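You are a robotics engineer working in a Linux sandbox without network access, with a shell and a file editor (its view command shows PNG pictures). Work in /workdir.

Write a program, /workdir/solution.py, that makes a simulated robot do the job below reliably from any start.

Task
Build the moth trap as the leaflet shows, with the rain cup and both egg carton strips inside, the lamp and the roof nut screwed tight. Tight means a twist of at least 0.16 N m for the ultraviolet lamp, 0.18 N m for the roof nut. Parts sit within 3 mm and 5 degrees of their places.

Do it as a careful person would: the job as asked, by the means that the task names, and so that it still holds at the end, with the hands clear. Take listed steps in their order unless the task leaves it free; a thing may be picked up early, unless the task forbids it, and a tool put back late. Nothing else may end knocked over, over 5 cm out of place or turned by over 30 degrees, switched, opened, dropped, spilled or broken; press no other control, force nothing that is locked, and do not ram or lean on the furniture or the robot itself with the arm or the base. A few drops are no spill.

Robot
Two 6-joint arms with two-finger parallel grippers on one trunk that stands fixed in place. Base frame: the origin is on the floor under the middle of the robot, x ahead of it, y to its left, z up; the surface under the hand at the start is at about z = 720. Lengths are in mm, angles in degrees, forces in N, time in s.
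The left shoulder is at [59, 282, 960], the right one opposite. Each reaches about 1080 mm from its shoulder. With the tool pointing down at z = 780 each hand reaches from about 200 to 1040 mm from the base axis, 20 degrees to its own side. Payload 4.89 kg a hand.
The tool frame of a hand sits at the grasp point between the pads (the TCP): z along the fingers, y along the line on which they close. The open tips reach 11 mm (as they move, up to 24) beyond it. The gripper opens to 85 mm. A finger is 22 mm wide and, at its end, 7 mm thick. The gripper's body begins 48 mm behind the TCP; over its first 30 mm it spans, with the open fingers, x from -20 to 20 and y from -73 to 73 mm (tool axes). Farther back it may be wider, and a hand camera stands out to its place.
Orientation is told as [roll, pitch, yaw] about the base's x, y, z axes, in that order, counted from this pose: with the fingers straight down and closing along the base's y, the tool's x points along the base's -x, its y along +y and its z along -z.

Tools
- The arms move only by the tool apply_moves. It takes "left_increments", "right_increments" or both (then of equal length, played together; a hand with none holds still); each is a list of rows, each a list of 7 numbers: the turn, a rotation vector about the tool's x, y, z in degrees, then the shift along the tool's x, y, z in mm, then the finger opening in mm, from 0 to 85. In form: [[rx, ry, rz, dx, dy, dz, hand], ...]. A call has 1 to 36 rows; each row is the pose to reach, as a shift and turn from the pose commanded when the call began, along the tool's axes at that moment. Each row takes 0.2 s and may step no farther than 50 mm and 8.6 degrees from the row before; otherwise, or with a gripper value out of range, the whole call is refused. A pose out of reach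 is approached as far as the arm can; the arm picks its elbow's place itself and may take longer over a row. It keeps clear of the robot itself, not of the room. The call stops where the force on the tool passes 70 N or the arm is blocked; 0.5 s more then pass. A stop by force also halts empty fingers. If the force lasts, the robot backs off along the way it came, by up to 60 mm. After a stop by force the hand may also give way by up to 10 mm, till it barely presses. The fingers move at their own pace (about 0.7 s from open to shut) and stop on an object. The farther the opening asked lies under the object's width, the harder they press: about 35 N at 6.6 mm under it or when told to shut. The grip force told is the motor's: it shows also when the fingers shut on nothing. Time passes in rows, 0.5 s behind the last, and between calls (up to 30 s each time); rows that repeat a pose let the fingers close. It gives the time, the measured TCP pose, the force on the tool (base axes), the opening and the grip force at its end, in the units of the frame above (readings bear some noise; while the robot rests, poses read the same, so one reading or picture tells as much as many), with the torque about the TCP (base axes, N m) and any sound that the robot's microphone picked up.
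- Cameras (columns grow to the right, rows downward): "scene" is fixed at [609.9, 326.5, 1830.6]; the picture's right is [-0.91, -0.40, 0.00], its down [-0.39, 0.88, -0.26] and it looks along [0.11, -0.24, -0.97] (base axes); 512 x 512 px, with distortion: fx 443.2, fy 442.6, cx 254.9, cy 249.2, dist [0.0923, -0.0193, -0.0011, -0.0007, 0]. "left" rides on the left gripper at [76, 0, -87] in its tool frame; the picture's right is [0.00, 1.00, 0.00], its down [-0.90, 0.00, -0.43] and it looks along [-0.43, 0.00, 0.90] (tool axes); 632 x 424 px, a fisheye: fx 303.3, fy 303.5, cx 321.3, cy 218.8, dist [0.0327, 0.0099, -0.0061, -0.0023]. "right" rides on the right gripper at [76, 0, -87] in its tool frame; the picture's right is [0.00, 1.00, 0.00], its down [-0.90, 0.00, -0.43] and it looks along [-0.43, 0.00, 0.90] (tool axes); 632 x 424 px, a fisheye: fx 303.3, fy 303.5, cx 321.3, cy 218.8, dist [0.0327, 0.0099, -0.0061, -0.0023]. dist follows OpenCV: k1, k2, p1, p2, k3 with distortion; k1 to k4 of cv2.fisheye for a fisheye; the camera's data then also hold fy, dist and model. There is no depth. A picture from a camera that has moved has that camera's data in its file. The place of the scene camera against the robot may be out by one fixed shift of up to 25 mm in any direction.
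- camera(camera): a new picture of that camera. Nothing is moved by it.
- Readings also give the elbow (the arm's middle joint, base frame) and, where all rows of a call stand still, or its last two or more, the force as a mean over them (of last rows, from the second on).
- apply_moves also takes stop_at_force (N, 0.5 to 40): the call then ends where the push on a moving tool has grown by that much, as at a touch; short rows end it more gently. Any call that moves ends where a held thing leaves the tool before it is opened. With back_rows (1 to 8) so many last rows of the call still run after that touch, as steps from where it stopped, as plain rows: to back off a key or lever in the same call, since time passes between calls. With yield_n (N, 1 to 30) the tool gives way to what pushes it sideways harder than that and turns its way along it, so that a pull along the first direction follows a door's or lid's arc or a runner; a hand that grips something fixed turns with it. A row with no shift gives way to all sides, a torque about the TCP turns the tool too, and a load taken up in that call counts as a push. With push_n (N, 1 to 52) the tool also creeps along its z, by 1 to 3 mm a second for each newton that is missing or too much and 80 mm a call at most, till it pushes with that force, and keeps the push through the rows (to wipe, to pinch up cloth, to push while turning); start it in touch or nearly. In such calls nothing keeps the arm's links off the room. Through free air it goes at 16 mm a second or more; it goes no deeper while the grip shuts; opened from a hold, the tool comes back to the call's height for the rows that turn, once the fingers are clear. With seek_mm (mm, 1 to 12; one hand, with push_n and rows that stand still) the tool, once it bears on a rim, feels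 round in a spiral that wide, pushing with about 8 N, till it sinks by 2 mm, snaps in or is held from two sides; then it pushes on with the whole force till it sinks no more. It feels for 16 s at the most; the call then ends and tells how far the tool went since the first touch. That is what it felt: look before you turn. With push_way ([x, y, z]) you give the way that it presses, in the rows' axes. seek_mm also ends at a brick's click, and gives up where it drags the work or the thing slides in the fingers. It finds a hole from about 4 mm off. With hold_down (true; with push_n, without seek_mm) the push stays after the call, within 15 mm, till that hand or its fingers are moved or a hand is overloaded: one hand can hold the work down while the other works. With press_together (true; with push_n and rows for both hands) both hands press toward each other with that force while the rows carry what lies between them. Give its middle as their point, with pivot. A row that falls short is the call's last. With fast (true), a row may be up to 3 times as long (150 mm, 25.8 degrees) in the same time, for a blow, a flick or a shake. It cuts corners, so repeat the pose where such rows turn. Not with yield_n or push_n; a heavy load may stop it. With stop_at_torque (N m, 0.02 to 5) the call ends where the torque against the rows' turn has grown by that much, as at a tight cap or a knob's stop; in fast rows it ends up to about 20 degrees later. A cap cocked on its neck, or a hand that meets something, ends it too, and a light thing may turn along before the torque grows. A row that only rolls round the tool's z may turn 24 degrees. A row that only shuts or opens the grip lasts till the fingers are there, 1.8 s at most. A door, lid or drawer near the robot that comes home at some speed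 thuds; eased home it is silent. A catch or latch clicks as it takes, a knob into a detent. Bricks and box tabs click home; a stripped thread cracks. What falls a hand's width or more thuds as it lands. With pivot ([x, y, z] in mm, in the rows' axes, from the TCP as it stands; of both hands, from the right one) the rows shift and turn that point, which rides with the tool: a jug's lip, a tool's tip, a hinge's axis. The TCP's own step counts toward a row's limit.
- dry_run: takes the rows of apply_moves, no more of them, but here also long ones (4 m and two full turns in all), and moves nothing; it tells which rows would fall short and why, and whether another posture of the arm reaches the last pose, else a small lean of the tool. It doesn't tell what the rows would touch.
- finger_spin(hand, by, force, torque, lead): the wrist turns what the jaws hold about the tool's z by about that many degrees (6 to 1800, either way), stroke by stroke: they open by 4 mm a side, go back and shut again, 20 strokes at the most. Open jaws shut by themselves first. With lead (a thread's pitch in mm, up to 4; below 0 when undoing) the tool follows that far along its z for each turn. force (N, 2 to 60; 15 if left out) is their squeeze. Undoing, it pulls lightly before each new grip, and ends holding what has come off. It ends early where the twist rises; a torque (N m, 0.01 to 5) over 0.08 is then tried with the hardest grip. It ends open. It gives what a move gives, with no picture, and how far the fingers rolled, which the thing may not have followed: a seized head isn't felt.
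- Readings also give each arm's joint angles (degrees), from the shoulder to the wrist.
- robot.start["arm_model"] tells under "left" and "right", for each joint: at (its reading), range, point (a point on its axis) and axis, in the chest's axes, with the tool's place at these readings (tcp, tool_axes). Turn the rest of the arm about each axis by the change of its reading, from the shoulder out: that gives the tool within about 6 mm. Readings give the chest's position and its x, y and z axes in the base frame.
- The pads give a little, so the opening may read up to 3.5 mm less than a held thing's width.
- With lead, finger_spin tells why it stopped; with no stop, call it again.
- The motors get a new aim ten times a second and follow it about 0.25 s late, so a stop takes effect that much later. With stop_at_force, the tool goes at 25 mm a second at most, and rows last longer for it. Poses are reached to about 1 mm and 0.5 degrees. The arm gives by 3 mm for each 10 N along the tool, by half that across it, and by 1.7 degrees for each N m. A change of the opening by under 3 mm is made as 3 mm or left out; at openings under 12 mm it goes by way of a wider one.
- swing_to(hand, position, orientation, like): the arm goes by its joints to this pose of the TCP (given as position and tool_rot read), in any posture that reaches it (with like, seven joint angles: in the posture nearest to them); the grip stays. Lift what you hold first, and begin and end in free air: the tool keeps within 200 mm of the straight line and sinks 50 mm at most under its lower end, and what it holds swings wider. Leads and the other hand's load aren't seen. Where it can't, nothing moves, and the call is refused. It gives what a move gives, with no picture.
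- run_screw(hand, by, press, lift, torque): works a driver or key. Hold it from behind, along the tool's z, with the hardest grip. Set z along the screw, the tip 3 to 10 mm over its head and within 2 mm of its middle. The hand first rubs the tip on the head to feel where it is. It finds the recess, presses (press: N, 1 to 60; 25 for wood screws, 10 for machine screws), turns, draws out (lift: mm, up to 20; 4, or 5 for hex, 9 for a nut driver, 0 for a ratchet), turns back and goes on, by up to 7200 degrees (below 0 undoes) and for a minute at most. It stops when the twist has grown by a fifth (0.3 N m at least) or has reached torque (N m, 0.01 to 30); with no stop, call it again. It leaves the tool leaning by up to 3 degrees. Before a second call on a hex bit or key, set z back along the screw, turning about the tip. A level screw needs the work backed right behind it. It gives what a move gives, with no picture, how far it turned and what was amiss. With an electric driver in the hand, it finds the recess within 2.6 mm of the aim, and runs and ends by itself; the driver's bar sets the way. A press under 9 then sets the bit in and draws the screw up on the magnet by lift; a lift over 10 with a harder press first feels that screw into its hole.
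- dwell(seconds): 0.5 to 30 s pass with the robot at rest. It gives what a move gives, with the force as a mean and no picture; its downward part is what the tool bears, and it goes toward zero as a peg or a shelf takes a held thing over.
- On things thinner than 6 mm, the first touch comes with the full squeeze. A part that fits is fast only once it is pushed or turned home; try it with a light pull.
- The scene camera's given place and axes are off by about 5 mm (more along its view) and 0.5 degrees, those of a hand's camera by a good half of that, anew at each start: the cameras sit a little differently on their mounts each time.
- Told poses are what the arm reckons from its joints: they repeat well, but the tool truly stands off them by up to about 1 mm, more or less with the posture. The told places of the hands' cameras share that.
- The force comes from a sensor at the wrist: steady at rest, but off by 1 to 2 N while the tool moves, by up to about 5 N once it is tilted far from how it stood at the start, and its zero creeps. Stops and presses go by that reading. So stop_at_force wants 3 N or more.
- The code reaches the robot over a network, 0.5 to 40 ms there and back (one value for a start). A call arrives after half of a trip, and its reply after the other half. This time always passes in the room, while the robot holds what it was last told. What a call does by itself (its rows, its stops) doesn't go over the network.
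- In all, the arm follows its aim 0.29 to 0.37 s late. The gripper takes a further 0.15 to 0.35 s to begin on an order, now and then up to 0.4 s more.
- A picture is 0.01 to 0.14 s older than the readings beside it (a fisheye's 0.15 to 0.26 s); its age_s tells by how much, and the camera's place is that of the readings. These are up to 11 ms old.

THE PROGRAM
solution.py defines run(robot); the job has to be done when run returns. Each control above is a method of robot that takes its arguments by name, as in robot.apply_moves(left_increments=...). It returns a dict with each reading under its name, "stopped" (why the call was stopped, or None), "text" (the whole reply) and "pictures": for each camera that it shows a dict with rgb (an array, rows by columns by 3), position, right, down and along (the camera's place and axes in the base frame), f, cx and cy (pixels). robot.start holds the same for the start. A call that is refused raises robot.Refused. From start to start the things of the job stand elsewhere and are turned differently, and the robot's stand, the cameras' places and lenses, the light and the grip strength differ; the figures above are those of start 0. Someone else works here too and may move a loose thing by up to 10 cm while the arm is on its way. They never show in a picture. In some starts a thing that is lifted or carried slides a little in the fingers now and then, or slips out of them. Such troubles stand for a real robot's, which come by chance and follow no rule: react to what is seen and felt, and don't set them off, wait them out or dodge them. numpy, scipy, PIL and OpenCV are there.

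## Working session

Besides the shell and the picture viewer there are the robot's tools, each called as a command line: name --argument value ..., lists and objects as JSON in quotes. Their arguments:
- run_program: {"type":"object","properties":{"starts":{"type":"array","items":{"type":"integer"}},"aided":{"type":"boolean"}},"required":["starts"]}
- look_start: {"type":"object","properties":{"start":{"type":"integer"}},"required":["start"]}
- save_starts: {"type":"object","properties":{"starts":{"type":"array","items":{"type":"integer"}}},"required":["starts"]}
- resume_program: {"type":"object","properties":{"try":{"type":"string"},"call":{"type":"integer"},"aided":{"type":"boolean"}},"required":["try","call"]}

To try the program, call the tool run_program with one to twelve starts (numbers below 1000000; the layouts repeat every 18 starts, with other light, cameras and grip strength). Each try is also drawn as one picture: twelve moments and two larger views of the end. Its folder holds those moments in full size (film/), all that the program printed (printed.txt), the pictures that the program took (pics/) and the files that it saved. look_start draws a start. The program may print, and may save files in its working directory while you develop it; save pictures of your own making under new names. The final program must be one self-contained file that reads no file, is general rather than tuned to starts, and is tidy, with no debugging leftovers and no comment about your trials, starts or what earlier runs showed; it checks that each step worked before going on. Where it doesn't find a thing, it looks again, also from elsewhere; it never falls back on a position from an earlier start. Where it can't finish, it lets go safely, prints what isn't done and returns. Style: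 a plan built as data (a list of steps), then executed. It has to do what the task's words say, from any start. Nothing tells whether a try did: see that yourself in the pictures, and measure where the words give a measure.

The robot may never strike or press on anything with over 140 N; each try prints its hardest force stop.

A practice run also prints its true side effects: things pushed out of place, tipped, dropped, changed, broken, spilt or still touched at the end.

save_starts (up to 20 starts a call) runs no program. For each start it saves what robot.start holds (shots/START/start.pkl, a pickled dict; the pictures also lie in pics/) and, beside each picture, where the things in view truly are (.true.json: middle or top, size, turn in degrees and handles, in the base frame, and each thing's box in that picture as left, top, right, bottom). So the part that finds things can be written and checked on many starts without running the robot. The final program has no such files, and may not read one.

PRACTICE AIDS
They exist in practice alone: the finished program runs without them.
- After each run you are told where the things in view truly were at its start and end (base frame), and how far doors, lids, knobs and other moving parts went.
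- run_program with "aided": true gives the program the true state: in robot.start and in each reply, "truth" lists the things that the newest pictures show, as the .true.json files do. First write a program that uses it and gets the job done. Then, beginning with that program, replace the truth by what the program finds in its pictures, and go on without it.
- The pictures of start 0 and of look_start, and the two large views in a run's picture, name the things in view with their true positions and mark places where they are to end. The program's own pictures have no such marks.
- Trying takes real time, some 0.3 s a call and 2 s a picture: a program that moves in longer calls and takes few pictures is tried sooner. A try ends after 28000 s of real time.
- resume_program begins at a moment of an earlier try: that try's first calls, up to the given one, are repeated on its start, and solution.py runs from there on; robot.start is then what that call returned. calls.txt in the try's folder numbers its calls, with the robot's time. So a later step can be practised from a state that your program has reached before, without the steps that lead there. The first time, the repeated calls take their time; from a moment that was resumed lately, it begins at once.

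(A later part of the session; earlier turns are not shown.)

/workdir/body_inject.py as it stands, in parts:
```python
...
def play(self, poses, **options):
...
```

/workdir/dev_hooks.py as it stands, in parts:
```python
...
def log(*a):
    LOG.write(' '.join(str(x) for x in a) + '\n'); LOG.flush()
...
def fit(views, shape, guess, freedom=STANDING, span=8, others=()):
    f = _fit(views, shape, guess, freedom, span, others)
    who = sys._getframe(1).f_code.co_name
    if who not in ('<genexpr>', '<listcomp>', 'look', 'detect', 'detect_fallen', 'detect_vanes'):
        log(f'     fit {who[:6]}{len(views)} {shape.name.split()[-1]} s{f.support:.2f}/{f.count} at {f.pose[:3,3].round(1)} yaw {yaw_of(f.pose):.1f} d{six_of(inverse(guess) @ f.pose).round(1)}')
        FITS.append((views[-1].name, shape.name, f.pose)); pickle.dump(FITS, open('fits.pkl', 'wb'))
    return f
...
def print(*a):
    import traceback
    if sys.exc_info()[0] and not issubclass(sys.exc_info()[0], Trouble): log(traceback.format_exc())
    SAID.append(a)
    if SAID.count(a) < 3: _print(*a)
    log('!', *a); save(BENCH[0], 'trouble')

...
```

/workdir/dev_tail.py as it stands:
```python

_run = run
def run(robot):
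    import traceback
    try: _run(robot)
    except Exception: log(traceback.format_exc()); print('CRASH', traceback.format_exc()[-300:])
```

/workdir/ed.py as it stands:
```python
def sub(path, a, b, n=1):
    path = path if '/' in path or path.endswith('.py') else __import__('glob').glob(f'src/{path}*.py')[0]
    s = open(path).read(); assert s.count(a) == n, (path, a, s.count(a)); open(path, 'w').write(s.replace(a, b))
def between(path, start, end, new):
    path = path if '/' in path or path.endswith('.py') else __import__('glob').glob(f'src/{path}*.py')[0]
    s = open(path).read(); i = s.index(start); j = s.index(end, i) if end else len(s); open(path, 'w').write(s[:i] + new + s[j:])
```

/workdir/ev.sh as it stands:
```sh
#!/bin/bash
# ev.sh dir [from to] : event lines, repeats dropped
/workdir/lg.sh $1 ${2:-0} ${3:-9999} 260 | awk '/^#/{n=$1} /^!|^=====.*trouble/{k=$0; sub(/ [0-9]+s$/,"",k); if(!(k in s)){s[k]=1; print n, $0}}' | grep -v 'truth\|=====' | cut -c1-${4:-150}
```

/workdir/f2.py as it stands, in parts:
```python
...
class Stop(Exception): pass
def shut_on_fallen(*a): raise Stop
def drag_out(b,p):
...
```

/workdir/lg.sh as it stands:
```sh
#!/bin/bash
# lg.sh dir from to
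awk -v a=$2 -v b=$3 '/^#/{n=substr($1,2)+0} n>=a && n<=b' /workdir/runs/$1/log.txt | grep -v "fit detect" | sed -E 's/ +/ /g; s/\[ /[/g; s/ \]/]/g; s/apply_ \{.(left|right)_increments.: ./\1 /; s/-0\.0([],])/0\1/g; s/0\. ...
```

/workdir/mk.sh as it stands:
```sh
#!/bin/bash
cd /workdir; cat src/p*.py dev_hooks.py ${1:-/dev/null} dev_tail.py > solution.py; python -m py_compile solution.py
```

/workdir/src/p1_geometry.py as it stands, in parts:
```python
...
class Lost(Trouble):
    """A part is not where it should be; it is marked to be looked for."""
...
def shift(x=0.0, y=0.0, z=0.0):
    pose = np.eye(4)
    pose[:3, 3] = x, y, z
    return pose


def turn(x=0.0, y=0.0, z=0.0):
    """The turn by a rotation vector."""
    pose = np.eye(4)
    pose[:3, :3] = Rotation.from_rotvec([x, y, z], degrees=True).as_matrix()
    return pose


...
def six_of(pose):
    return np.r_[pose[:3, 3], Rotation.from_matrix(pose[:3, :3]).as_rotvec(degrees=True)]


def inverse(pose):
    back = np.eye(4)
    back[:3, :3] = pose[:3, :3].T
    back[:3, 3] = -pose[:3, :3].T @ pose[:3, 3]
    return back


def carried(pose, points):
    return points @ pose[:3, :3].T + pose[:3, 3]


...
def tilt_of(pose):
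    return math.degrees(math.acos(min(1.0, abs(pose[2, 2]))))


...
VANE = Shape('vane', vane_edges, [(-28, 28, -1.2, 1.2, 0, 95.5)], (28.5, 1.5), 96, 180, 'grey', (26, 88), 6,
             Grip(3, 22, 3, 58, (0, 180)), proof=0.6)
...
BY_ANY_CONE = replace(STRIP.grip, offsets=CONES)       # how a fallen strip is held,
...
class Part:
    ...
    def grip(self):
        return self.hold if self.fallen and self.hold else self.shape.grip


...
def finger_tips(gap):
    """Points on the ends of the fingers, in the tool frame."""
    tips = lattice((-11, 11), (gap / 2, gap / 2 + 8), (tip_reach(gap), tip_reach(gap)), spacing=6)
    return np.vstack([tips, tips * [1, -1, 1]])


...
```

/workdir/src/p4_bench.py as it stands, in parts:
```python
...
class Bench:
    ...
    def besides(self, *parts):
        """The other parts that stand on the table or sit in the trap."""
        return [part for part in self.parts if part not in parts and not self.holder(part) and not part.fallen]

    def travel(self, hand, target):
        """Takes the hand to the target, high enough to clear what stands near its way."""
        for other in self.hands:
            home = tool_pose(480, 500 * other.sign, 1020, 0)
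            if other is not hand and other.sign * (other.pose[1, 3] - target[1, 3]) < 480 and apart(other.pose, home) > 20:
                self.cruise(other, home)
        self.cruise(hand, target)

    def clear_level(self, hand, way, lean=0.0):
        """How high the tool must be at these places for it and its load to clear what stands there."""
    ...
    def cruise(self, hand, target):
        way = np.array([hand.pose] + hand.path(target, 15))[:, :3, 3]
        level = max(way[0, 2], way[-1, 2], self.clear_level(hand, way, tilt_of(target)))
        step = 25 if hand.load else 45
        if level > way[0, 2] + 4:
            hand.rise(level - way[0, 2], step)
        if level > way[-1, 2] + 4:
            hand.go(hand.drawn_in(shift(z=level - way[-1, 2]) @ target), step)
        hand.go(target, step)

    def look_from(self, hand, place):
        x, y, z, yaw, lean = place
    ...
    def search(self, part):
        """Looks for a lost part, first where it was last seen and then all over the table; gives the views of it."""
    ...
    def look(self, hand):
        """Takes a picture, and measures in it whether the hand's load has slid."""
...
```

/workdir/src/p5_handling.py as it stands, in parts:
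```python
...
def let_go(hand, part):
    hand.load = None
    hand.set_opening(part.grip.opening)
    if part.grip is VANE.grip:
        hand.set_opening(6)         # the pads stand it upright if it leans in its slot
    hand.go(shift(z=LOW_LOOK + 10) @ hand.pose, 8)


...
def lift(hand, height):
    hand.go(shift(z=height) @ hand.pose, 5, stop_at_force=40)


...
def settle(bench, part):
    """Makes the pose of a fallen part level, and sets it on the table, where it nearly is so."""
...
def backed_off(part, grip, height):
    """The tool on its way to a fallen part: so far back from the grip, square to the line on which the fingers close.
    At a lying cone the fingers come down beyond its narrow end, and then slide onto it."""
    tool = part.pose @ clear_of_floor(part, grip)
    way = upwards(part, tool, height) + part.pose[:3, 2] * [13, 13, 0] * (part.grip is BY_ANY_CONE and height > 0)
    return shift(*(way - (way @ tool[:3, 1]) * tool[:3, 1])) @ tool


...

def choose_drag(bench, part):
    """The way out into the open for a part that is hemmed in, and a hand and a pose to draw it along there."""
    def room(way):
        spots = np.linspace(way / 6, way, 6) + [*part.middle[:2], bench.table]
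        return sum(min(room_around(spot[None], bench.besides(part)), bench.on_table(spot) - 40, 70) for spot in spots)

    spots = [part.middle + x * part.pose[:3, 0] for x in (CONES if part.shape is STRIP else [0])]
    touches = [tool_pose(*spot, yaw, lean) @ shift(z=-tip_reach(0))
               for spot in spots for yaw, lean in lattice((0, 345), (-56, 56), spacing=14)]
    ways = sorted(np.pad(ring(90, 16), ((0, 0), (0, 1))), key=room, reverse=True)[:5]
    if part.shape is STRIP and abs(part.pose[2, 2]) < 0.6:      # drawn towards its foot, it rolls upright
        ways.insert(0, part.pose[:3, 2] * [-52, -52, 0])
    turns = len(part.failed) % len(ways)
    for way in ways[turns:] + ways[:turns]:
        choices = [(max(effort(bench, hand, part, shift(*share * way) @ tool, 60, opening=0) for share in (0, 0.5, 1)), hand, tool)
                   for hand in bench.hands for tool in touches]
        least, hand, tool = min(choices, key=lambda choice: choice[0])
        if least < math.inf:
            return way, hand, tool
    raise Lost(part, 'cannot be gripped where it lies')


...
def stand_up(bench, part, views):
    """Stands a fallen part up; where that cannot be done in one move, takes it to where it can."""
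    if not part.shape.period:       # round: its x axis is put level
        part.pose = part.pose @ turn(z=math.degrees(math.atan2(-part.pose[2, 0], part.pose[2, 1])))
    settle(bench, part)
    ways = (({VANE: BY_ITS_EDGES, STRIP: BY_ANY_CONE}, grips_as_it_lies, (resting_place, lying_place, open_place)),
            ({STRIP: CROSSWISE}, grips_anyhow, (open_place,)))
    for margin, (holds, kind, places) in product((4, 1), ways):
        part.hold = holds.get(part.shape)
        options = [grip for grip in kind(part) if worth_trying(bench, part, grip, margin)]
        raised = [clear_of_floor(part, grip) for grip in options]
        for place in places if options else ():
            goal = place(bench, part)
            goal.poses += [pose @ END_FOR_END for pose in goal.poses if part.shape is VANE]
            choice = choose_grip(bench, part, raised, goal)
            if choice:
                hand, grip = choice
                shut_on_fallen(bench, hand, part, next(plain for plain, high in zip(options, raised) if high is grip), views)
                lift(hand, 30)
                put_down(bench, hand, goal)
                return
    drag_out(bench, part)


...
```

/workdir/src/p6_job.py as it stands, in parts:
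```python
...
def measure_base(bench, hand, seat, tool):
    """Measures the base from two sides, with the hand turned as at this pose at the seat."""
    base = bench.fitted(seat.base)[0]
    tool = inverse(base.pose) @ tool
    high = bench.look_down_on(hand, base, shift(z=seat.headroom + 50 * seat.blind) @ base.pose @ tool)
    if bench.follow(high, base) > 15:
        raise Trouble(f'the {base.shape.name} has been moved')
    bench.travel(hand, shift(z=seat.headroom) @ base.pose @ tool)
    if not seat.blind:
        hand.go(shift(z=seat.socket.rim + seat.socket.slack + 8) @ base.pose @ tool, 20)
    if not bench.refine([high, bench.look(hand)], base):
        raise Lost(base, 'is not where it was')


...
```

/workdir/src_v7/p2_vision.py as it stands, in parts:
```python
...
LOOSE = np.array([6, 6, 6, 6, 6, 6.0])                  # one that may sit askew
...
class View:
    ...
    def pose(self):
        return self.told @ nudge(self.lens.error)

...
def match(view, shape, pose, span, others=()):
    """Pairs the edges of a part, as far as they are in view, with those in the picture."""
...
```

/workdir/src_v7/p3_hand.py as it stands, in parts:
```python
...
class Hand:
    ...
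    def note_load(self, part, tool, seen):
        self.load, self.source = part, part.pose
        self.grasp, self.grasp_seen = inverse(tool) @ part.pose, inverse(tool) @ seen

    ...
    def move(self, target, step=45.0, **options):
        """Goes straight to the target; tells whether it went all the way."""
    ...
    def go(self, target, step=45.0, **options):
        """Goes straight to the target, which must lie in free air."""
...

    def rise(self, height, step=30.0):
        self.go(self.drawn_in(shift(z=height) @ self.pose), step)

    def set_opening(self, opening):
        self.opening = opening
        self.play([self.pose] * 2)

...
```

```bash
cd /workdir && ./ev.sh 042_start70 200 900 170 | head -40
```

```text
#303 ! DROP vane [665. 272. 959.]
#304 ! stand vane 2 in its slot: the vane slipped out of the fingers
#318 ! locate vane True fallen [673.1 272.4 781.9] tilt 170 6s
#318 ! choose 66 120 8 0s ('left','lean',10,0,'to',array([666.,230.,822.]),0)
#344 ! locate vane True [665.1 229.9 773.5] tilt 0 0s
#383 ! DROP vane [800. 71. 958.]
#384 ! stand vane 3 in its slot: the vane slipped out of the fingers
#398 ! locate vane False fallen [800.3 71. 1006.2] tilt 0 11s
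#412 ! locate vane True fallen [751.9 62.4 827.5] tilt 154 10s
#412 ! choose 66 2 12 0s ('right','lean',57,44,'to',array([663.,314.,822.]),0)
#443 ! locate vane False fallen [658.7 313.8 1005.8] tilt 4 5s
#449 ! locate vane True fallen [920.9 370.3 721.1] tilt 89 6s
#449 ! choose 66 324 12 0s ('left','lean',38,52,'to',array([662.,273.,726.]),0)
#451 ! stand vane 3 in its slot: the left arm was stopped: stopped in row 4 (left hand): the arm was blocked (hand on something outside); the commanded pose is now the me
#467 ! locate vane True fallen [919.2 369.9 721.9] tilt 90 4s
#467 ! choose 66 300 12 0s ('left','lean',34,56,'to',array([662.,273.,822.]),0)
#481 ! stand vane 3 in its slot: the left arm was stopped: stopped in row 2 (left hand): the force on the tool passed its limit at 98 N (the readings are from after the s
#484 ! stand vane 3 in its slot: the left arm was stopped: stopped in row 5 (left hand): the force on the tool passed its limit at 76 N (the readings are from after the s
#487 ! stand vane 3 in its slot: the left arm was stopped: stopped in row 5 (left hand): the force on the tool passed its limit at 77 N (the readings are from after the s
#490 ! stand vane 3 in its slot: the left arm was stopped: stopped in row 5 (left hand): the force on the tool passed its limit at 79 N (the readings are from after the s
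#493 ! stand vane 3 in its slot: the left arm was stopped: stopped in row 5 (left hand): the force on the tool passed its limit at 80 N (the readings are from after the s
#496 ! FAILED stand vane 3 in its slot
#499 ! clear: the left arm was stopped: stopped in row 5 (left hand): the force on the tool passed its limit at 82 N (the readings are from after the stop); the commanded
#501 ! clear: the robot refused apply_moves: row 18 steps farther than a row can; nothing moved
#509 ! stand vane 4 in its slot: the vane slipped out of the fingers
#514 ! stand vane 4 in its slot: the left arm fell short of its aim
#518 ! stand vane 4 in its slot: the vane is not where it was
#531 ! locate vane True [658.4 357.2 773.5] tilt 0 5s
#540 ! stand vane 4 in its slot: the fingers do not get round the vane
#571 ! locate vane False fallen [655.9 359.3 773.5] tilt 0 5s
#636 ! stand vane 4 in its slot: the vane was not found again
#642 ! stand vane 4 in its slot: the left arm was stopped: stopped in row 2 (left hand): the force on the tool passed its limit at 72 N (the readings are from after the s
#657 ! locate vane True fallen [785.2 306.8 722.9] tilt 92 4s
#657 ! choose 66 305 16 1s ('left','lean',38,52,'to',array([660.,357.,822.]),0)
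#676 ! slid 4.9
#724 ! stand vane 4 in its slot: the vane does not go into its place
#724 ! FAILED stand vane 4 in its slot
#732 ! slid 14.9
#789 ! put the roof on: the ultraviolet lamp is not where it was
#798 ! locate ultraviolet lamp False [732.6 35.5 873.] tilt 0 1s
```

```bash
cd /workdir && ./lg.sh 042_start70 412 503 250 | grep -v "look\|=====" | sed -E 's/ T\[[^]]*\]//; s/stopped in row/STOP/; s/\(the readings.*//' | cut -c1-215
```

```text
 fit find_s3 vane s0.38/20 at [663.6 314.1 726.1] yaw 1.4 d[0.3 0.3 -0. -0. 0. 0.1]
! locate vane True fallen [751.9 62.4 827.5] tilt 154 10s
! truth [('vane',[663.0,356.0,774.0],-89.0,0),('vane',[752.0,63.0,827.0],-72.0,26),('vane',[707.0,81.0,846.0],-153.0,3),('vane',[780,57.0,846.0],-63.0,3)]
! choose 66 2 12 0s ('right','lean',57,44,'to',array([663.,314.,822.]),0)
#413 t826 left 3r [0,0,0,0,-0.1,-57.6,85.0]'} -> p[699.5 50. 1019.9] rot[-0.1 -0.1 -97.9] F[0.3 0.5 -0.6] gap85.2 gf0.0 
#414 t830 left 14r [-0.2,0,-97.9,415.6,-279.3,-0.3,85.0]'} -> p[479.5 499.9 1019.7] rot[0. 0.2 0.2] F[0.5 0. -0.4] gap85.2 gf0.0 
#415 t835 right 23r [-32.6,-59.2,-104.4,-235.2,538.6,-3.2,85.0]'} -> p[712.4 40.2 1021.2] rot[-36.5 -47.3 132.7] F[1. -1.5 0.9] gap84.8 gf0.0 
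#416 t836 right 3r [0.3,0,0.1,54.4,28.8,39.3,85.0]'} -> p[713.5 39. 947.8] rot[-37.1 -47.4 132.5] F[1.3 -1. 1.4] gap84.8 gf0.0 
 fit shut_o4 vane s0.83/144 at [735.3 50. 870.6] yaw 17.7 d[-0. -0.1 0.2 -0. 0.1 0.]
#418 t838 right 2r [0,0,0,0,0,0,66.0]'} -> p[713.5 39. 947.7] rot[-37. -47.4 132.4] F[1.4 -1. 1.4] gap66.0 gf0.1 
#419 t840 right 9r [-0.4,-0.1,-0.1,28.9,-0.1,22.0,66.0]','stop_at_force': 6} -> p[727.9 43.2 915.2] rot[-37. -47.4 132.9] F[1.4 -0.9 1.3] gap66.0 gf0.0 
#420 t843 right 8r [0,0.1,0.2,15.3,0.4,11.1,66.0]','stop_at_force': 5} -> p[734.8 44.7 897.3] rot[-36.3 -47.3 132.4] F[0.8 -0.9 1.2] gap66.0 gf0.2 
#421 t846 right 18r [0.3,-0.2,0,9.2,-0.5,6.9,66.0]','stop_at_force': 4} -> p[738.2 46. 891.7] rot[-36.4 -47.3 132.6] F[1.1 0.1 2.2] gap66.0 gf0.3 STOP 14 (right hand): the force on the tool changed by as much as was
#422 t847 right 2r [0,0,0,0.1,0.1,0.1,66.0]'} -> p[738. 46.1 891.7] rot[-37.1 -47.3 132.7] F[0.6 -0.3 1.2] gap66.0 gf0.2 
#423 t849 right 2r [0,0,0,0,0,0,49.0]'} -> p[738.1 46. 893.1] rot[-36.9 -47.5 132.6] F[0.9 -0.4 4.2] gap49.2 gf0.4 
#424 t851 right 2r [0,0,0,0,0,0,26.2]'} -> p[738. 46.1 893.4] rot[-35.5 -47.9 131.7] F[2.1 0.5 6.4] gap33.2 gf40.9 
#425 t853 right 7r [0,0,0,-22.3,-11.7,-16.4,26.2]','stop_at_force': 40} -> p[737.9 45.8 920.8] rot[-36.8 -47.5 132.5] F[1.5 -0.9 -8.8] gap30.0 gf17.7 
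#426 t855 right 8r [0,0,0,-113.7,-62.4,-83.4,26.2]'} -> p[737.8 45.7 1075.6] rot[-36.9 -47.5 132.5] F[1.3 -0.8 -8.9] gap29.6 gf18.0 
#427 t859 right 13r [-4.5,12.5,23.7,-165.6,7.2,221.7,26.2]'} -> p[664.8 312.9 1075.] rot[-4.1 -44. 94.3] F[0.7 -0.8 0.6] gap26.4 gf0.1 STOP 13 (right hand): the held thing left the tool; the commanded pose is now th
! stand vane 3 in its slot: the vane slipped out of the fingers
#428 t864 right 20r [32.9,36.5,87.6,573.1,205.0,-569.6,26.2]'} -> p[479.1 -499.3 1075.4] rot[-0.1 0.1 0.1] F[-0.6 0.4 -0.1] gap26.8 gf0.0 heard: thud
#429 t865 right 3r [-0.1,-0.1,0.1,-1.0,-0.6,55.4,26.2]'} -> p[480.2 -500.3 1019.7] rot[0. -0.2 -0.3] F[-0.6 -0.1 0.3] gap26.8 gf0.0 
#430 t867 left 8r [0,-0.2,13.3,-183.9,-234.7,-0.6,85.0]'} -> p[664.2 264.4 1019.3] rot[0.1 0.1 -13.2] F[-0.2 0.1 -0.4] gap85.2 gf0.1 
#431 t868 left 4r [0.1,-0.1,-0.1,0.2,1.3,99.8,85.0]'} -> p[664.2 266.2 919.5] rot[0.1 0. -13.2] F[0.6 0. -0.5] gap85.2 gf0.0 
#433 t871 left 10r [0.1,0.1,-70.1,0,-0.3,0,85.0]'} -> p[664.4 266.3 919.6] rot[0. 0. 57.2] F[0.1 0.2 -0.1] gap85.2 gf0.1 
#435 t876 left 19r [0,0,140.3,0.5,0,0.1,85.0]'} -> p[664.4 266.1 919.] rot[-0.1 0. -83.] F[0.1 0.6 -0.6] gap85.2 gf0.1 
 fit measur3 rack s0.55/224 at [662.5 266.8 719.5] yaw 1.7 d[-1.6 1. 0. -0. 0. 0.4]
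#437 t877 left 2r [0,0,0,0,0,-14.0,85.0]'} -> p[664.4 266.2 933.5] rot[-0.1 0. -83.] F[-0.1 -0.4 -0.5] gap85.2 gf0.0 
#438 t880 left 11r [-0.1,-0.1,-73.8,47.9,0.1,0.5,85.0]'} -> p[658.8 313.5 933.1] rot[-0.2 -0.3 -9.4] F[0. 0.1 -0.1] gap85.2 gf0.0 
#440 t882 left 10r [-0.4,0.1,-70.2,0.1,0.2,0.1,85.0]'} -> p[658.3 313.1 932.8] rot[0.1 -0.1 61.] F[-0.1 -0.3 -0.5] gap85.2 gf0.1 
#442 t887 left 19r [0.2,-0.1,140.2,-0.8,0,-0.2,85.0]'} -> p[658.3 313.8 932.8] rot[0. -0.2 -79.] F[0. 0.1 -0.3] gap85.2 gf0.0 
 fit find_s3 vane s0.31/54 at [662.9 315.2 726.1] yaw 0.2 d[-0.4 1.3 -0. -0. 0. -1.1]
! locate vane False fallen [658.7 313.8 1005.8] tilt 4 5s
! truth [('vane',[659.0,357.0,774.0],-88.0,0),('vane',[773.0,304.0,838.0],-45.0,30),('vane',[919.0,370,721.0],178.0,90),('vane',[811.0,294.0,856.0],-54.0,10)]
#444 t894 left 11r [-0.1,0.2,-72.1,12.9,45.0,-0.3,85.0]'} -> p[700.4 335.8 933.2] rot[-0.1 0.2 -7.1] F[-0.6 -0.2 -0.5] gap85.2 gf0.1 
#446 t897 left 10r [0,-0.2,-70.2,0.3,-0.8,0.2,85.0]'} -> p[700.3 334.7 933.] rot[0.2 -0.1 63.1] F[0. 0.7 -1.] gap85.2 gf0.0 
#448 t902 left 19r [0.2,-0.2,140,-0.1,0.4,0,85.0]'} -> p[699.9 335. 933.1] rot[0.1 -0.1 -77.1] F[-0.4 0.1 -0.9] gap85.2 gf0.1 
 fit find_s3 vane s0.32/55 at [663.2 313.1 726.1] yaw 1.6 d[-0.2 -0.8 0. -0. 0. 0.3]
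! locate vane True fallen [920.9 370.3 721.1] tilt 89 6s
! truth [('vane',[659.0,357.0,774.0],-88.0,0),('vane',[773.0,304.0,838.0],-45.0,30),('vane',[919.0,370,721.0],178.0,90),('vane',[811.0,294.0,856.0],-54.0,10)]
! choose 66 324 12 0s ('left','lean',38,52,'to',array([662.,273.,726.]),0)
#450 t914 left 18r [-31.1,-28.8,-90.4,-18.0,180.8,0.3,85.0]'} -> p[879.7 358.2 933.3] rot[-0.1 -38.1 17.3] F[-0.3 -0.2 1.5] gap85.2 gf0.0 
#451 t916 left 4r [0,0.1,0.2,74.6,-0.4,95.7,85.0]'} -> p[890.5 361.1 854.7] rot[-1.9 -33.7 16.2] F[0.1 0.3 3.1] gap85.2 gf0.0 stops so far: 1; STOP 4 (left hand): the arm was blocked (hand on something outside); the
! stand vane 3 in its slot: the left arm was stopped: STOP 4 (left hand): the arm was blocked (hand on something outside); the commanded pose is now the measured one
#452 t918 left 3r [0,0,0,-36.0,-1.8,-53.9,85.0]'} -> p[887.9 360.8 922.2] rot[-2.1 -35.9 16.6] F[-0.4 0.1 1.] gap85.2 gf0.0 stops so far: 1
#453 t920 left 10r [7.3,35.6,28.0,198.3,-30.8,-139.2,85.0]'} -> p[663.5 267.1 924.] rot[-0.3 -0.1 -13.1] F[1.8 1.5 6.7] gap84.8 gf0.1 stops so far: 1
#454 t921 left 2r [-0.3,0.1,-0.1,0.9,-0.5,4.5,85.0]'} -> p[662.4 266.1 923.] rot[-0.5 0. -13.] F[2.4 0.2 13.7] gap84.8 gf0.1 stops so far: 1
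#456 t924 left 10r [-0.4,-0.3,-70,0,0.8,3.5,85.0]'} -> p[661.6 267.2 911.6] rot[0.2 -0.8 57.] F[0.1 0.8 -0.3] gap85.2 gf0.1 stops so far: 1
#457 t925 left 2r [0.2,0.8,0,-0.3,-1.0,-7.9,85.0]'} -> p[663.3 267.2 919.9] rot[0.2 0.1 57.] F[0. 0. -0.8] gap85.2 gf0.1 stops so far: 1
#459 t929 left 19r [0,-0.3,140,0.7,0.4,0.4,85.0]'} -> p[662.5 266.9 919.3] rot[-0.1 0.2 -83.] F[0.3 0.1 -0.8] gap85.2 gf0.2 stops so far: 1
 fit measur3 rack s0.25/114 at [661.7 264.3 719.5] yaw 1.6 d[-0.9 -2.5 0. 0. -0. -0.1]
#461 t931 left 2r [0,0,0,0,0,-13.7,85.0]'} -> p[662.4 267.2 932.7] rot[-0.1 0.2 -83.] F[0.1 0.4 -1.] gap85.2 gf0.0 stops so far: 1
#462 t934 left 12r [0.1,-0.2,-79.9,70.9,269.1,-0.5,85.0]'} -> p[920.9 370.4 933.2] rot[-0.3 0.1 -3.3] F[0. 0.3 -0.7] gap85.2 gf0.0 stops so far: 1
#464 t936 left 10r [-0.2,-0.3,-70.2,0,-0.1,0.2,85.0]'} -> p[920.6 370.1 933.5] rot[-0.1 -0.2 67.1] F[0.3 0. -0.9] gap85.2 gf0.1 stops so far: 1
#466 t941 left 19r [0.2,0.2,140.2,-0.3,-0.2,0.5,85.0]'} -> p[921.3 369.6 933.1] rot[0.1 -0.1 -73.2] F[0.2 0.3 -0.5] gap85.2 gf0.1 stops so far: 1
 fit find_s3 vane s0.54/47 at [660.7 316. 726.1] yaw -3.2 d[-2.5 2.2 -0. -0. -0. -4.5]
! locate vane True fallen [919.2 369.9 721.9] tilt 90 4s
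! truth [('vane',[659.0,357.0,774.0],-89.0,0),('vane',[639.0,269.0,834.0],24.0,69),('vane',[919.0,370,721.0],178.0,90),('vane',[687.0,242.0,870],-66.0,2)]
! choose 66 300 12 0s ('left','lean',34,56,'to',array([662.,273.,822.]),0)
#468 t951 left 17r [-26.7,-26.4,-87.4,0.9,-9.8,0,85.0]'} -> p[911.8 368. 933.2] rot[-0.1 -34. 17.2] F[0.1 0.1 1.] gap85.2 gf0.0 stops so far: 1
#469 t952 left 4r [-0.1,0,0.1,67.9,-0.2,100.2,85.0]'} -> p[911. 368. 811.5] rot[0. -34. 17.1] F[0.1 0.2 1.7] gap85.2 gf0.1 stops so far: 1
 fit shut_o4 vane s1.00/312 at [873.6 355.8 723.] yaw -57.5 d[-0.1 1.9 0.2 1.2 0. -0.3]
#471 t954 left 2r [0,0,0,0,0,0,66.0]'} -> p[911. 367.9 811.4] rot[0. -34. 17.1] F[-0.4 0.5 1.7] gap66.4 gf0.0 stops so far: 1
#472 t956 left 9r [0,0,0,21.3,-0.5,33.0,66.0]','stop_at_force': 6} -> p[912. 367.6 772.9] rot[0. -34. 17.1] F[0. 0.5 1.6] gap66.4 gf0.0 stops so far: 1
#473 t958 left 8r [0,0,0,11.7,0,17.1,66.0]','stop_at_force': 5} -> p[911.9 367.3 752.2] rot[0. -34. 17.1] F[0.5 0.6 1.4] gap66.4 gf0.1 stops so far: 1
#474 t963 left 20r [0,0,0,7.2,0.3,10.9,66.0]','stop_at_force': 4} -> p[912.4 368. 740.4] rot[0. -34. 17.1] F[0.5 0.3 4.7] gap66.4 gf0.4 stops so far: 1
#475 t965 left 2r [0,0,0,0,0,0,49.0]'} -> p[912.1 367.2 742.7] rot[0. -34.2 17.1] F[-1. 0. 9.3] gap56.8 gf38.2 stops so far: 1
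#476 t967 left 7r [0,0,0,-16.9,0,-24.8,49.0]','stop_at_force': 40} -> p[911.9 368.2 768.8] rot[0.5 -34. 16.9] F[-0.3 0.4 0.8] gap56.8 gf38.0 stops so far: 1
#477 t968 left 2r [0.4,-0.2,-0.2,-2.1,-1.0,-3.3,49.0]','stop_at_force': 40} -> p[912. 366.8 772.6] rot[0. -34.3 17.1] F[0.1 0.7 1.] gap56.8 gf38.0 stops so far: 1
#478 t970 left 7r [0,0,0,-75.3,0,-110.3,49.0]'} -> p[912.6 367.3 906.3] rot[-0.4 -34. 17.3] F[0. 0.4 0.4] gap56.8 gf38.2 stops so far: 1
#479 t975 left 19r [18.7,73.0,-79.0,219.3,4.9,-147.8,49.0]'} -> p[658.5 294.3 905.6] rot[-7. 55.6 86.] F[-0.4 0.9 -0.9] gap56.8 gf38.0 stops so far: 1
#480 t977 left 5r [-0.1,0,0.1,-63.8,5.5,43.4,49.0]'} -> p[662.4 295.5 851.3] rot[-6.6 57.7 86.8] F[-1.5 -2.3 68.1] gap57.2 gf42.5 stops so far: 1
#481 t978 left 2r [-0.3,-2.0,0.8,-18.7,5.5,13.0,49.0]'} -> p[664.2 296.9 851.7] rot[-6.5 57.6 86.7] F[-0.4 4.4 5.3] gap57.2 gf41.2 stops so far: 2,the hardest at 98 N; STOP 2 (left hand): the force on the tool passe
! stand vane 3 in its slot: the left arm was stopped: STOP 2 (left hand): the force on the tool passed its limit at 98 N 
#482 t980 left 7r [0,0,0,46.0,-3.3,-29.0,49.0]'} -> p[663.3 295.9 904.2] rot[-6.7 57.7 86.7] F[-0.6 1.2 -1.5] gap57.2 gf41.4 stops so far: 2,the hardest at 98 N
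#483 t981 left 2r [-0.3,-2.0,0.8,2.7,4.9,0,49.0]'} -> p[658.9 294.8 906.2] rot[-6.8 55.6 86.1] F[0. 1.1 -1.4] gap57.2 gf41.7 stops so far: 2,the hardest at 98 N
#484 t983 left 5r [0.1,0,0.2,-64.0,5.8,44.1,49.0]'} -> p[662.1 296.9 855.3] rot[-1.6 57.7 90.8] F[-0.9 1.4 5.1] gap57.2 gf41.6 stops so far: 3,the hardest at 98 N; STOP 5 (left hand): the force on the tool passed it
! stand vane 3 in its slot: the left arm was stopped: STOP 5 (left hand): the force on the tool passed its limit at 76 N 
#485 t985 left 7r [0,0,0,43.0,-0.8,-27.2,49.0]'} -> p[661. 297.4 907.5] rot[-2.1 57.5 90.3] F[-0.5 1.3 -1.8] gap57.2 gf41.0 stops so far: 3,the hardest at 98 N
#486 t986 left 2r [1.2,-1.7,2.6,1.7,2.8,2.5,49.0]'} -> p[658.2 294.4 907.6] rot[-6.9 55.9 85.8] F[-0.8 1.3 -1.5] gap57.2 gf41.8 stops so far: 3,the hardest at 98 N
#487 t988 left 5r [0.2,-0.3,0.1,-65.7,5.2,44.3,49.0]'} -> p[661.9 296.6 855.9] rot[-1.8 57.7 91.] F[-1.1 1.8 4.8] gap57.2 gf41.5 stops so far: 4,the hardest at 98 N; STOP 5 (left hand): the force on the tool passed 
! stand vane 3 in its slot: the left arm was stopped: STOP 5 (left hand): the force on the tool passed its limit at 77 N 
#488 t990 left 7r [0,0,0,42.5,-0.8,-26.9,49.0]'} -> p[660.8 296.8 907.] rot[-2.4 57.6 90.5] F[-0.6 1.2 -1.8] gap57.2 gf41.5 stops so far: 4,the hardest at 98 N
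#489 t991 left 2r [0.8,-1.8,2.8,1.3,2.6,2.0,49.0]'} -> p[658.1 293.8 907.1] rot[-7.2 55.6 85.9] F[-0.3 1.8 -1.1] gap57.2 gf41.6 stops so far: 4,the hardest at 98 N
#490 t993 left 5r [-0.2,0,0.1,-65.4,5.4,43.8,49.0]'} -> p[661.3 295.8 856.4] rot[-1.9 57.8 90.8] F[0.4 2.4 4.2] gap57.2 gf41.1 stops so far: 5,the hardest at 98 N; STOP 5 (left hand): the force on the tool passed it
! stand vane 3 in its slot: the left arm was stopped: STOP 5 (left hand): the force on the tool passed its limit at 79 N 
#491 t995 left 6r [0,0,0,42.1,-0.9,-26.5,49.0]'} -> p[661.4 295.7 907.9] rot[-2.4 57.6 90.3] F[-0.6 1.4 -1.8] gap57.2 gf41.0 stops so far: 5,the hardest at 98 N
#492 t996 left 2r [0.9,-1.8,2.7,0.7,3.1,1.0,49.0]'} -> p[658.9 294.5 907.9] rot[-6.4 55.7 86.3] F[-0.2 1.6 -1.] gap57.2 gf41.9 stops so far: 5,the hardest at 98 N
#493 t998 left 5r [0.3,-0.1,0.3,-65.7,5.6,44.8,49.0]'} -> p[661.8 295.7 856.7] rot[-1.5 57.9 91.2] F[0.1 2.1 4.5] gap57.2 gf42.1 stops so far: 6,the hardest at 98 N; STOP 5 (left hand): the force on the tool passed 
! stand vane 3 in its slot: the left arm was stopped: STOP 5 (left hand): the force on the tool passed its limit at 80 N 
#494 t1000 left 6r [0,0,0,41.9,-0.7,-26.3,49.0]'} -> p[660.9 295.9 907.4] rot[-2. 57.7 90.7] F[-0.4 1.3 -1.7] gap57.2 gf41.4 stops so far: 6,the hardest at 98 N
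#495 t1001 left 2r [1.0,-1.9,2.9,0.8,2.7,1.2,49.0]'} -> p[658.1 294.3 907.6] rot[-7.6 55.4 85.4] F[-0.2 1.1 -1.3] gap57.2 gf41.7 stops so far: 6,the hardest at 98 N
#496 t1003 left 5r [-0.2,0.2,-0.2,-65.3,5.8,44.7,49.0]'} -> p[661.8 296. 856.9] rot[-1.9 58.2 90.5] F[0.4 2.5 4.8] gap57.2 gf41.5 stops so far: 7,the hardest at 98 N; STOP 5 (left hand): the force on the tool passed
! stand vane 3 in its slot: the left arm was stopped: STOP 5 (left hand): the force on the tool passed its limit at 79 N 
! FAILED stand vane 3 in its slot
#497 t1005 left 6r [0,0,0,41.9,-0.9,-26.0,49.0]'} -> p[661.2 295.9 907.5] rot[-2.4 58. 90.2] F[-1.1 1.6 -1.7] gap57.2 gf41.8 stops so far: 7,the hardest at 98 N
#498 t1006 left 2r [1.0,-2.2,2.6,0.8,3.0,1.2,49.0]'} -> p[658.7 294.2 907.7] rot[-7.1 55.5 85.6] F[-0.7 1.3 -1.4] gap57.2 gf41.1 stops so far: 7,the hardest at 98 N
#499 t1008 left 5r [0.2,0.1,-0.1,-65.5,6.0,44.6,49.0]'} -> p[660.9 296.3 857.3] rot[-1.6 58. 90.6] F[0.3 2.3 4.2] gap57.2 gf41.1 stops so far: 8,the hardest at 98 N; STOP 5 (left hand): the force on the tool passed 
! clear: the left arm was stopped: STOP 5 (left hand): the force on the tool passed its limit at 82 N 
#500 t1009 left 3r [0,0,0,41.4,-0.7,-25.9,49.0]'} -> p[660.5 296. 907.4] rot[-2. 57.8 90.3] F[-0.7 1.7 -2.] gap57.2 gf41.6 stops so far: 8,the hardest at 98 N
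#501 t1009 left 18r [-79.9,74.8,-17.7,-49.9,13.9,-77.4,49.0]'} -> p[660.5 296. 907.4] rot[-2. 57.8 90.3] F[-0.7 1.7 -2.] gap57.2 gf41.6 stops so far: 8,the hardest at 98 N
! clear: the robot refused apply_moves: row 18 steps farther than a row can; nothing moved
#502 t1009 left 18r [-79.9,74.8,-17.7,-48.8,13.8,-78.1,49.0]'} -> p[660.5 296. 907.4] rot[-2. 57.8 90.3] F[-0.7 1.7 -2.] gap57.2 gf41.6 stops so far: 8,the hardest at 98 N
! clear: the robot refused apply_moves: row 18 steps farther than a row can; nothing moved
#503 t1009 left 18r [-79.9,74.8,-17.7,-48.8,13.8,-78.1,49.0]'} -> p[660.5 296. 907.4] rot[-2. 57.8 90.3] F[-0.7 1.7 -2.] gap57.2 gf41.6 stops so far: 8,the hardest at 98 N
! clear: the robot refused apply_moves: row 18 steps farther than a row can; nothing moved
```

View /workdir/runs/042_start70/film.png

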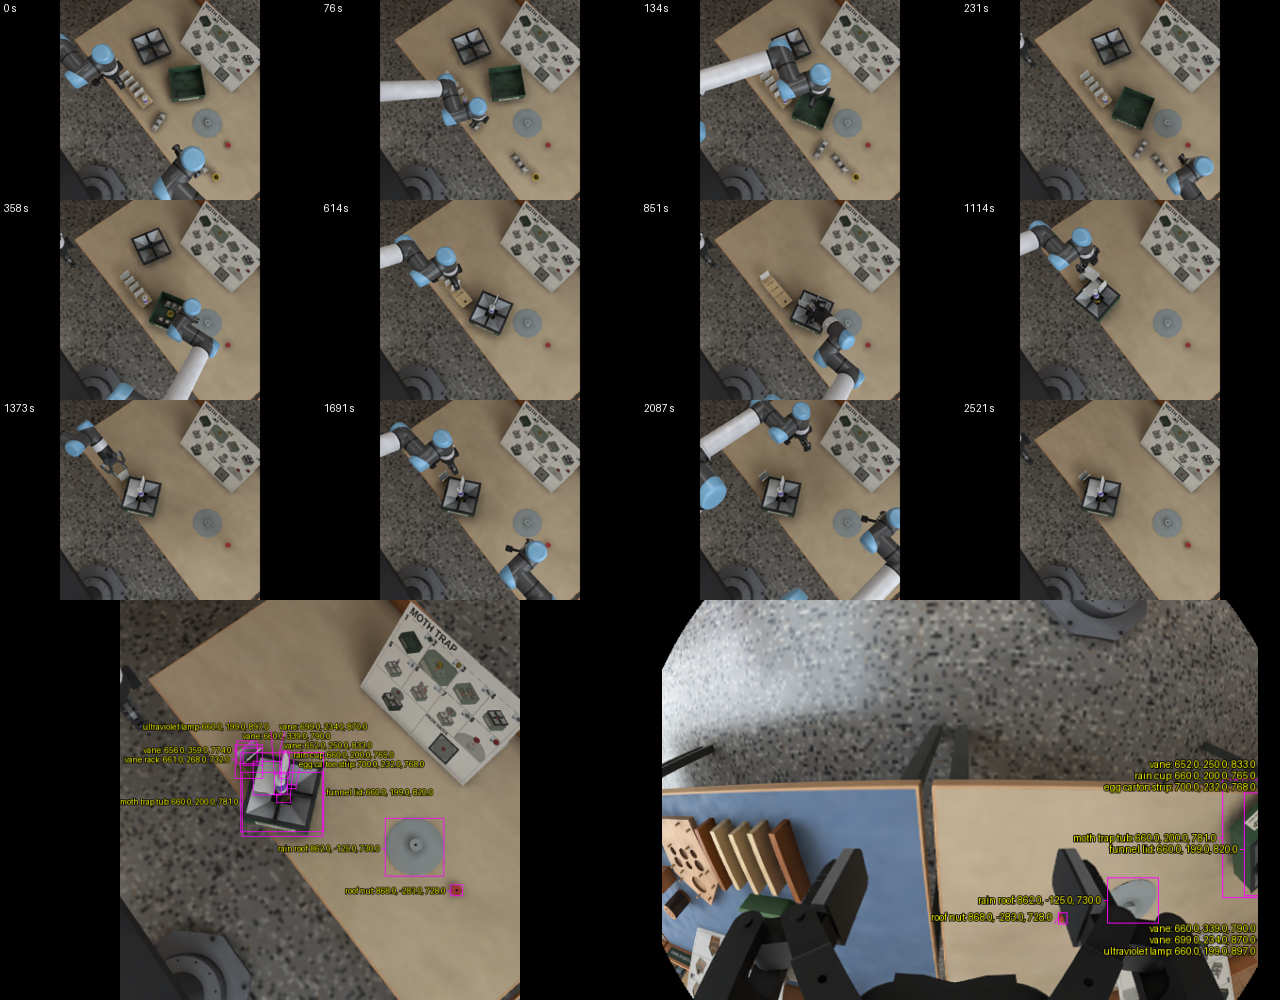

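```bash
cd /workdir && python3 - <<'EOF'
import re,glob,collections
import numpy as np
D=collections.defaultdict(list)
for f in glob.glob('runs/04[02]_*/log.txt')+glob.glob('runs/039_*/log.txt'):
    L=[l for l in open(f) if re.match(r'#\d+ t',l)]
    for i,l in enumerate(L):
        if "'stop_at_force': 40" in l and i>4:
            Fz=lambda l:float(re.search(r' F\[(.*?)\]',l).group(1).split()[2])
            gap=float(re.search(r'gap([\d.]+)',l).group(1))
            free=[k for k in L[max(0,i-8):i] if 'stop_at' not in k and float(re.search(r'gf([\d.]+)',k).group(1))<1]
            D[round(gap)].append(round(Fz(l)-Fz(free[0]),1))
for g in sorted(D): print(g,len(D[g]),min(D[g]),np.median(D[g]))
EOF
grep -n "source" src/*.py
```

```text
3 29 -1.3 -0.5
21 15 -2.1 -0.4
22 52 -2.1 -0.6
27 6 -1.6 -0.8500000000000001
28 11 -1.0 -0.4
30 1 -10.2 -10.2
31 1 -2.7 -2.7
32 20 -3.7 -2.8499999999999996
33 5 -1.4 -1.0
34 1 0.0 0.0
35 6 -0.7 -0.30000000000000004
36 14 -1.5 -0.4
38 1 0.3 0.3
39 2 0.5 0.65
43 1 -2.5 -2.5
44 1 -1.8 -1.8
57 9 -2.2 -0.4
58 2 -1.0 -0.8
src/p3_hand.py:20:        self.source = None          # that part's pose when it was gripped
src/p3_hand.py:48:        self.load, self.source = part, part.pose
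src/p5_handling.py:225:        spot = hand.source
src/p7_plan.py:65:        part, tool = hand.load, hand.source @ inverse(hand.grasp)
```

```bash
cd /workdir && cat > e1.py <<'EOF'
from ed import *
sub('p3', "self.source = None          # that part's pose when it was gripped", "self.source = None          # the tool's pose when it gripped that part")
sub('p3', "self.load, self.source = part, part.pose", "self.load, self.source = part, tool")
sub('p3', """    def rise(self, height, step=30.0):""", """    def sink(self, target):
        \"\"\"Goes down to a target among things, slowly enough to stop at a touch.\"\"\"
        self.go(target, 10, stop_at_force=12)

    def rise(self, height, step=30.0):""")
sub('p5', "spot = hand.source\n", "spot = hand.source @ hand.grasp\n")
sub('p7', "part, tool = hand.load, hand.source @ inverse(hand.grasp)\n        bench.travel(hand, shift(z=30) @ tool)\n        hand.move(shift(z=-8) @ tool, 2, stop_at_force=4)\n        let_go(hand, part)",
    "bench.travel(hand, shift(z=30) @ hand.source)\n        hand.move(shift(z=-8) @ hand.source, 2, stop_at_force=4)\n        let_go(hand, hand.load)")
sub('p4', """        hand.go(target, step)

    def look_from""", """        if way[-1, 2] < self.clear_level(hand, way[-1:], tilt_of(target)) - 4:
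            hand.sink(target)
        else:
            hand.go(target, step)

    def look_from""")
sub('p6', "hand.go(shift(z=seat.socket.rim + seat.socket.slack + 8) @ base.pose @ tool, 20)", "hand.sink(shift(z=seat.socket.rim + seat.socket.slack + 8) @ base.pose @ tool)")
between('p5', "def shut_on_fallen(", "def choose_drag(", '''def reach_fallen(hand, part, grip):
    """Feels down until the open fingers are round a fallen part."""
    stages = ((30, 5, 6), (2 if part.grip is BY_ANY_CONE else 10, 3, 5), (-3 * (part.shape is VANE), 0.7, 4))
    if not all(hand.move(backed_off(part, grip, height), step, stop_at_force=force) for height, step, force in stages):
        if hand.pose[2, 3] > backed_off(part, grip, 8)[2, 3] and hand.grip_force < 0.8:     # else it is wedged between the fingers
            raise Lost(part, 'cannot be reached')
        floor = carried(hand.pose, finger_tips(hand.gap))[:, 2].min()
        if part.shape is VANE and abs(floor - part.bottom) < 4:
            part.pose = shift(z=floor - part.bottom) @ part.pose
        hand.play([shift(z=0.4 + floor - carried(hand.pose, finger_tips(part.grip.width))[:, 2].min()) @ hand.pose] * 2)


def pick_up_fallen(bench, hand, part, grip, views):
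    """Measures a fallen part once more from near by, grips it, and lifts it if it is as light as it should be."""
    hand.opening = 85
    part.failed.append(part.pose @ grip)
    bench.travel(hand, backed_off(part, grip, 70))
    found = fit(views + [hand.look()], part.shape, part.pose, LOOSE, 5, bench.besides(part))
    if not found.good:
        raise Lost(part, 'is not where it was')
    spin = six_of(inverse(part.pose) @ found.pose)[5] * (not part.shape.period)
    part.pose = found.pose @ turn(z=-spin)
    settle(bench, part)
    hand.set_opening(part.grip.opening)
    unloaded = hand.force[2]
    reach_fallen(hand, part, grip)
    hand.set_opening(max(0, part.grip.width - part.grip.squeeze))
    if hand.grip_force < 8 and part.shape is not VANE:      # the fingers may be round a thinner bit of it
        hand.set_opening(max(0, 0.6 * part.grip.width - part.grip.squeeze))
    if hand.grip_force < 8:
        raise Lost(part, 'is not between the fingers')
    hand.note_load(part, hand.pose, part.pose)
    lift(hand, 9)
    if unloaded - hand.force[2] > 5.5:
        hand.go(hand.source, 2)
        let_go(hand, part)
        raise Lost(part, 'is caught on something')
    part.failed.pop()
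    lift(hand, 21)


''')
sub('p5', """                shut_on_fallen(bench, hand, part, next(plain for plain, high in zip(options, raised) if high is grip), views)
                lift(hand, 30)
""", """                pick_up_fallen(bench, hand, part, next(plain for plain, high in zip(options, raised) if high is grip), views)
""")
sub('f2.py', 'def shut_on_fallen', 'def pick_up_fallen')
EOF
python e1.py && ./mk.sh body_inject.py && for d in 71 72 73 74; do echo == $d; ./ev.sh 042_start$d 0 9999 130 | grep -v "slipped\|choose"; done | head -70
```

```text
== 71
#32 ! bring the tub within reach: the tub is not where it was
#41 ! locate tub True [770.4 11.4 756.7] tilt 0 3s
#90 ! slid 3.4
#108 ! DROP egg carton strip [666. -143. 814.]
#116 ! locate egg carton strip True [664.6 -143.4 741.1] tilt 0 8s
#232 ! DROP vane [745. 323. 958.]
#247 ! locate vane False fallen [745.1 322.7 1005.4] tilt 0 5s
#310 ! stand vane 1 in its slot: the vane was not found again
#324 ! locate vane True fallen [739.2 317.7 782.1] tilt 169 5s
#342 ! slid 2.6
#372 ! locate vane True [748.3 320.2 774.] tilt 0 0s
#419 ! DROP vane [738. 163. 958.]
#434 ! locate vane True fallen [787.3 196. 723.1] tilt 91 14s
#453 ! slid -0.5
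#465 ! locate vane True [748. 320.7 773.9] tilt 0 0s
#531 ! DROP vane [714. 263. 958.]
#546 ! locate vane True fallen [610.8 339. 722.8] tilt 89 15s
#564 ! slid -0.9
#576 ! locate vane True [746.3 320.3 774.] tilt 0 0s
#648 ! DROP roof nut [895. -432. 955.]
#656 ! locate roof nut True [893.9 -431.2 728.3] tilt 0 2s
== 72
#100 ! DROP egg carton strip [726. 158. 814.]
#108 ! locate egg carton strip True [724.8 158.1 740.2] tilt 0 8s
#237 ! DROP ultraviolet lamp [742. 248. 858.]
#245 ! locate ultraviolet lamp True [725.8 280.1 781.2] tilt 0 2s
#285 ! DROP vane [707. 389. 824.]
#300 ! locate vane True [707.6 389.6 774.6] tilt 0 0s
#350 ! slid 8.2
#371 ! DROP vane [717. 474. 914.]
#386 ! locate vane True fallen [813.2 486.2 722.4] tilt 91 8s
#395 ! stand vane 3 in its slot: the vane is not between the fingers
#411 ! locate vane True fallen [814.3 501.1 722.4] tilt 90 7s
#434 ! locate vane True fallen [894.4 575.2 722.7] tilt 91 5s
#453 ! slid 3.6
#486 ! locate vane True [711.9 432.9 774.1] tilt 0 7s
#509 ! slid 11.5
#531 ! DROP vane [745. 374. 958.]
#546 ! locate vane True fallen [702.5 361.1 746.7] tilt 90 8s
#564 ! slid 0.1
#594 ! locate vane True [722.3 516.8 774.2] tilt 0 0s
== 73
#253 ! DROP vane [679. 68. 959.]
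#268 ! locate vane True fallen [656.3 103.2 746.2] tilt 89 13s
#287 ! slid 0.8
#320 ! locate vane True [672.5 207. 773.4] tilt 0 0s
#446 ! DROP roof nut [752. -449. 955.]
#454 ! locate roof nut True fallen [757.4 -457.2 730.9] tilt 43 5s
#476 ! locate roof nut True [744.7 -351.4 727.4] tilt 0 3s
== 74
#87 ! slid 3.7
#155 ! DROP funnel lid [742. 64. 861.]
#163 ! locate funnel lid True fallen [749.2 104. 820.4] tilt 3 21s
#186 ! locate funnel lid True [865.7 291.7 748.] tilt 0 11s
#230 ! DROP ultraviolet lamp [800. -9. 857.]
#240 ! locate ultraviolet lamp True fallen [796.4 -7.2 804.8] tilt 67 8s
#265 ! locate ultraviolet lamp True fallen [849.3 320.8 734.5] tilt 91 10s
#287 ! locate ultraviolet lamp True [895. 262.1 780.9] tilt 0 1s
#354 ! DROP vane [668. 286. 958.]
#369 ! locate vane True [668.4 286.7 773.9] tilt 0 8s
#399 ! stand vane 3 in its slot: the vane is not where it was
#412 ! locate vane True [660.5 331.8 773.9] tilt 0 5s
#423 ! DROP vane [660. 333. 958.]
#438 ! locate vane True [660.3 334.4 773.6] tilt 0 0s
#512 ! DROP rain roof [848. -166. 948.]
#520 ! locate rain roof True [831.1 -191.4 729.8] tilt 0 5s
#563 ! DROP roof nut [891. -204. 955.]
#571 ! locate roof nut True [908.2 -243.3 727.9] tilt 0 3s
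```

```bash
cd /workdir && cp -r src src_v8 && ./mk.sh && python -m pyflakes --version 2>/dev/null; cat src/p*.py > /tmp/final.py; python -m pyflakes /tmp/final.py 2>&1 | head; awk 'length>135' /tmp/final.py | wc -l; awk '{print length}' /tmp/final.py | sort -n | tail -3; wc /tmp/final.py
```

```text
python3.13: No module named pyflakes
5
138
141
141
  2103  13547 104435 /tmp/final.py
```

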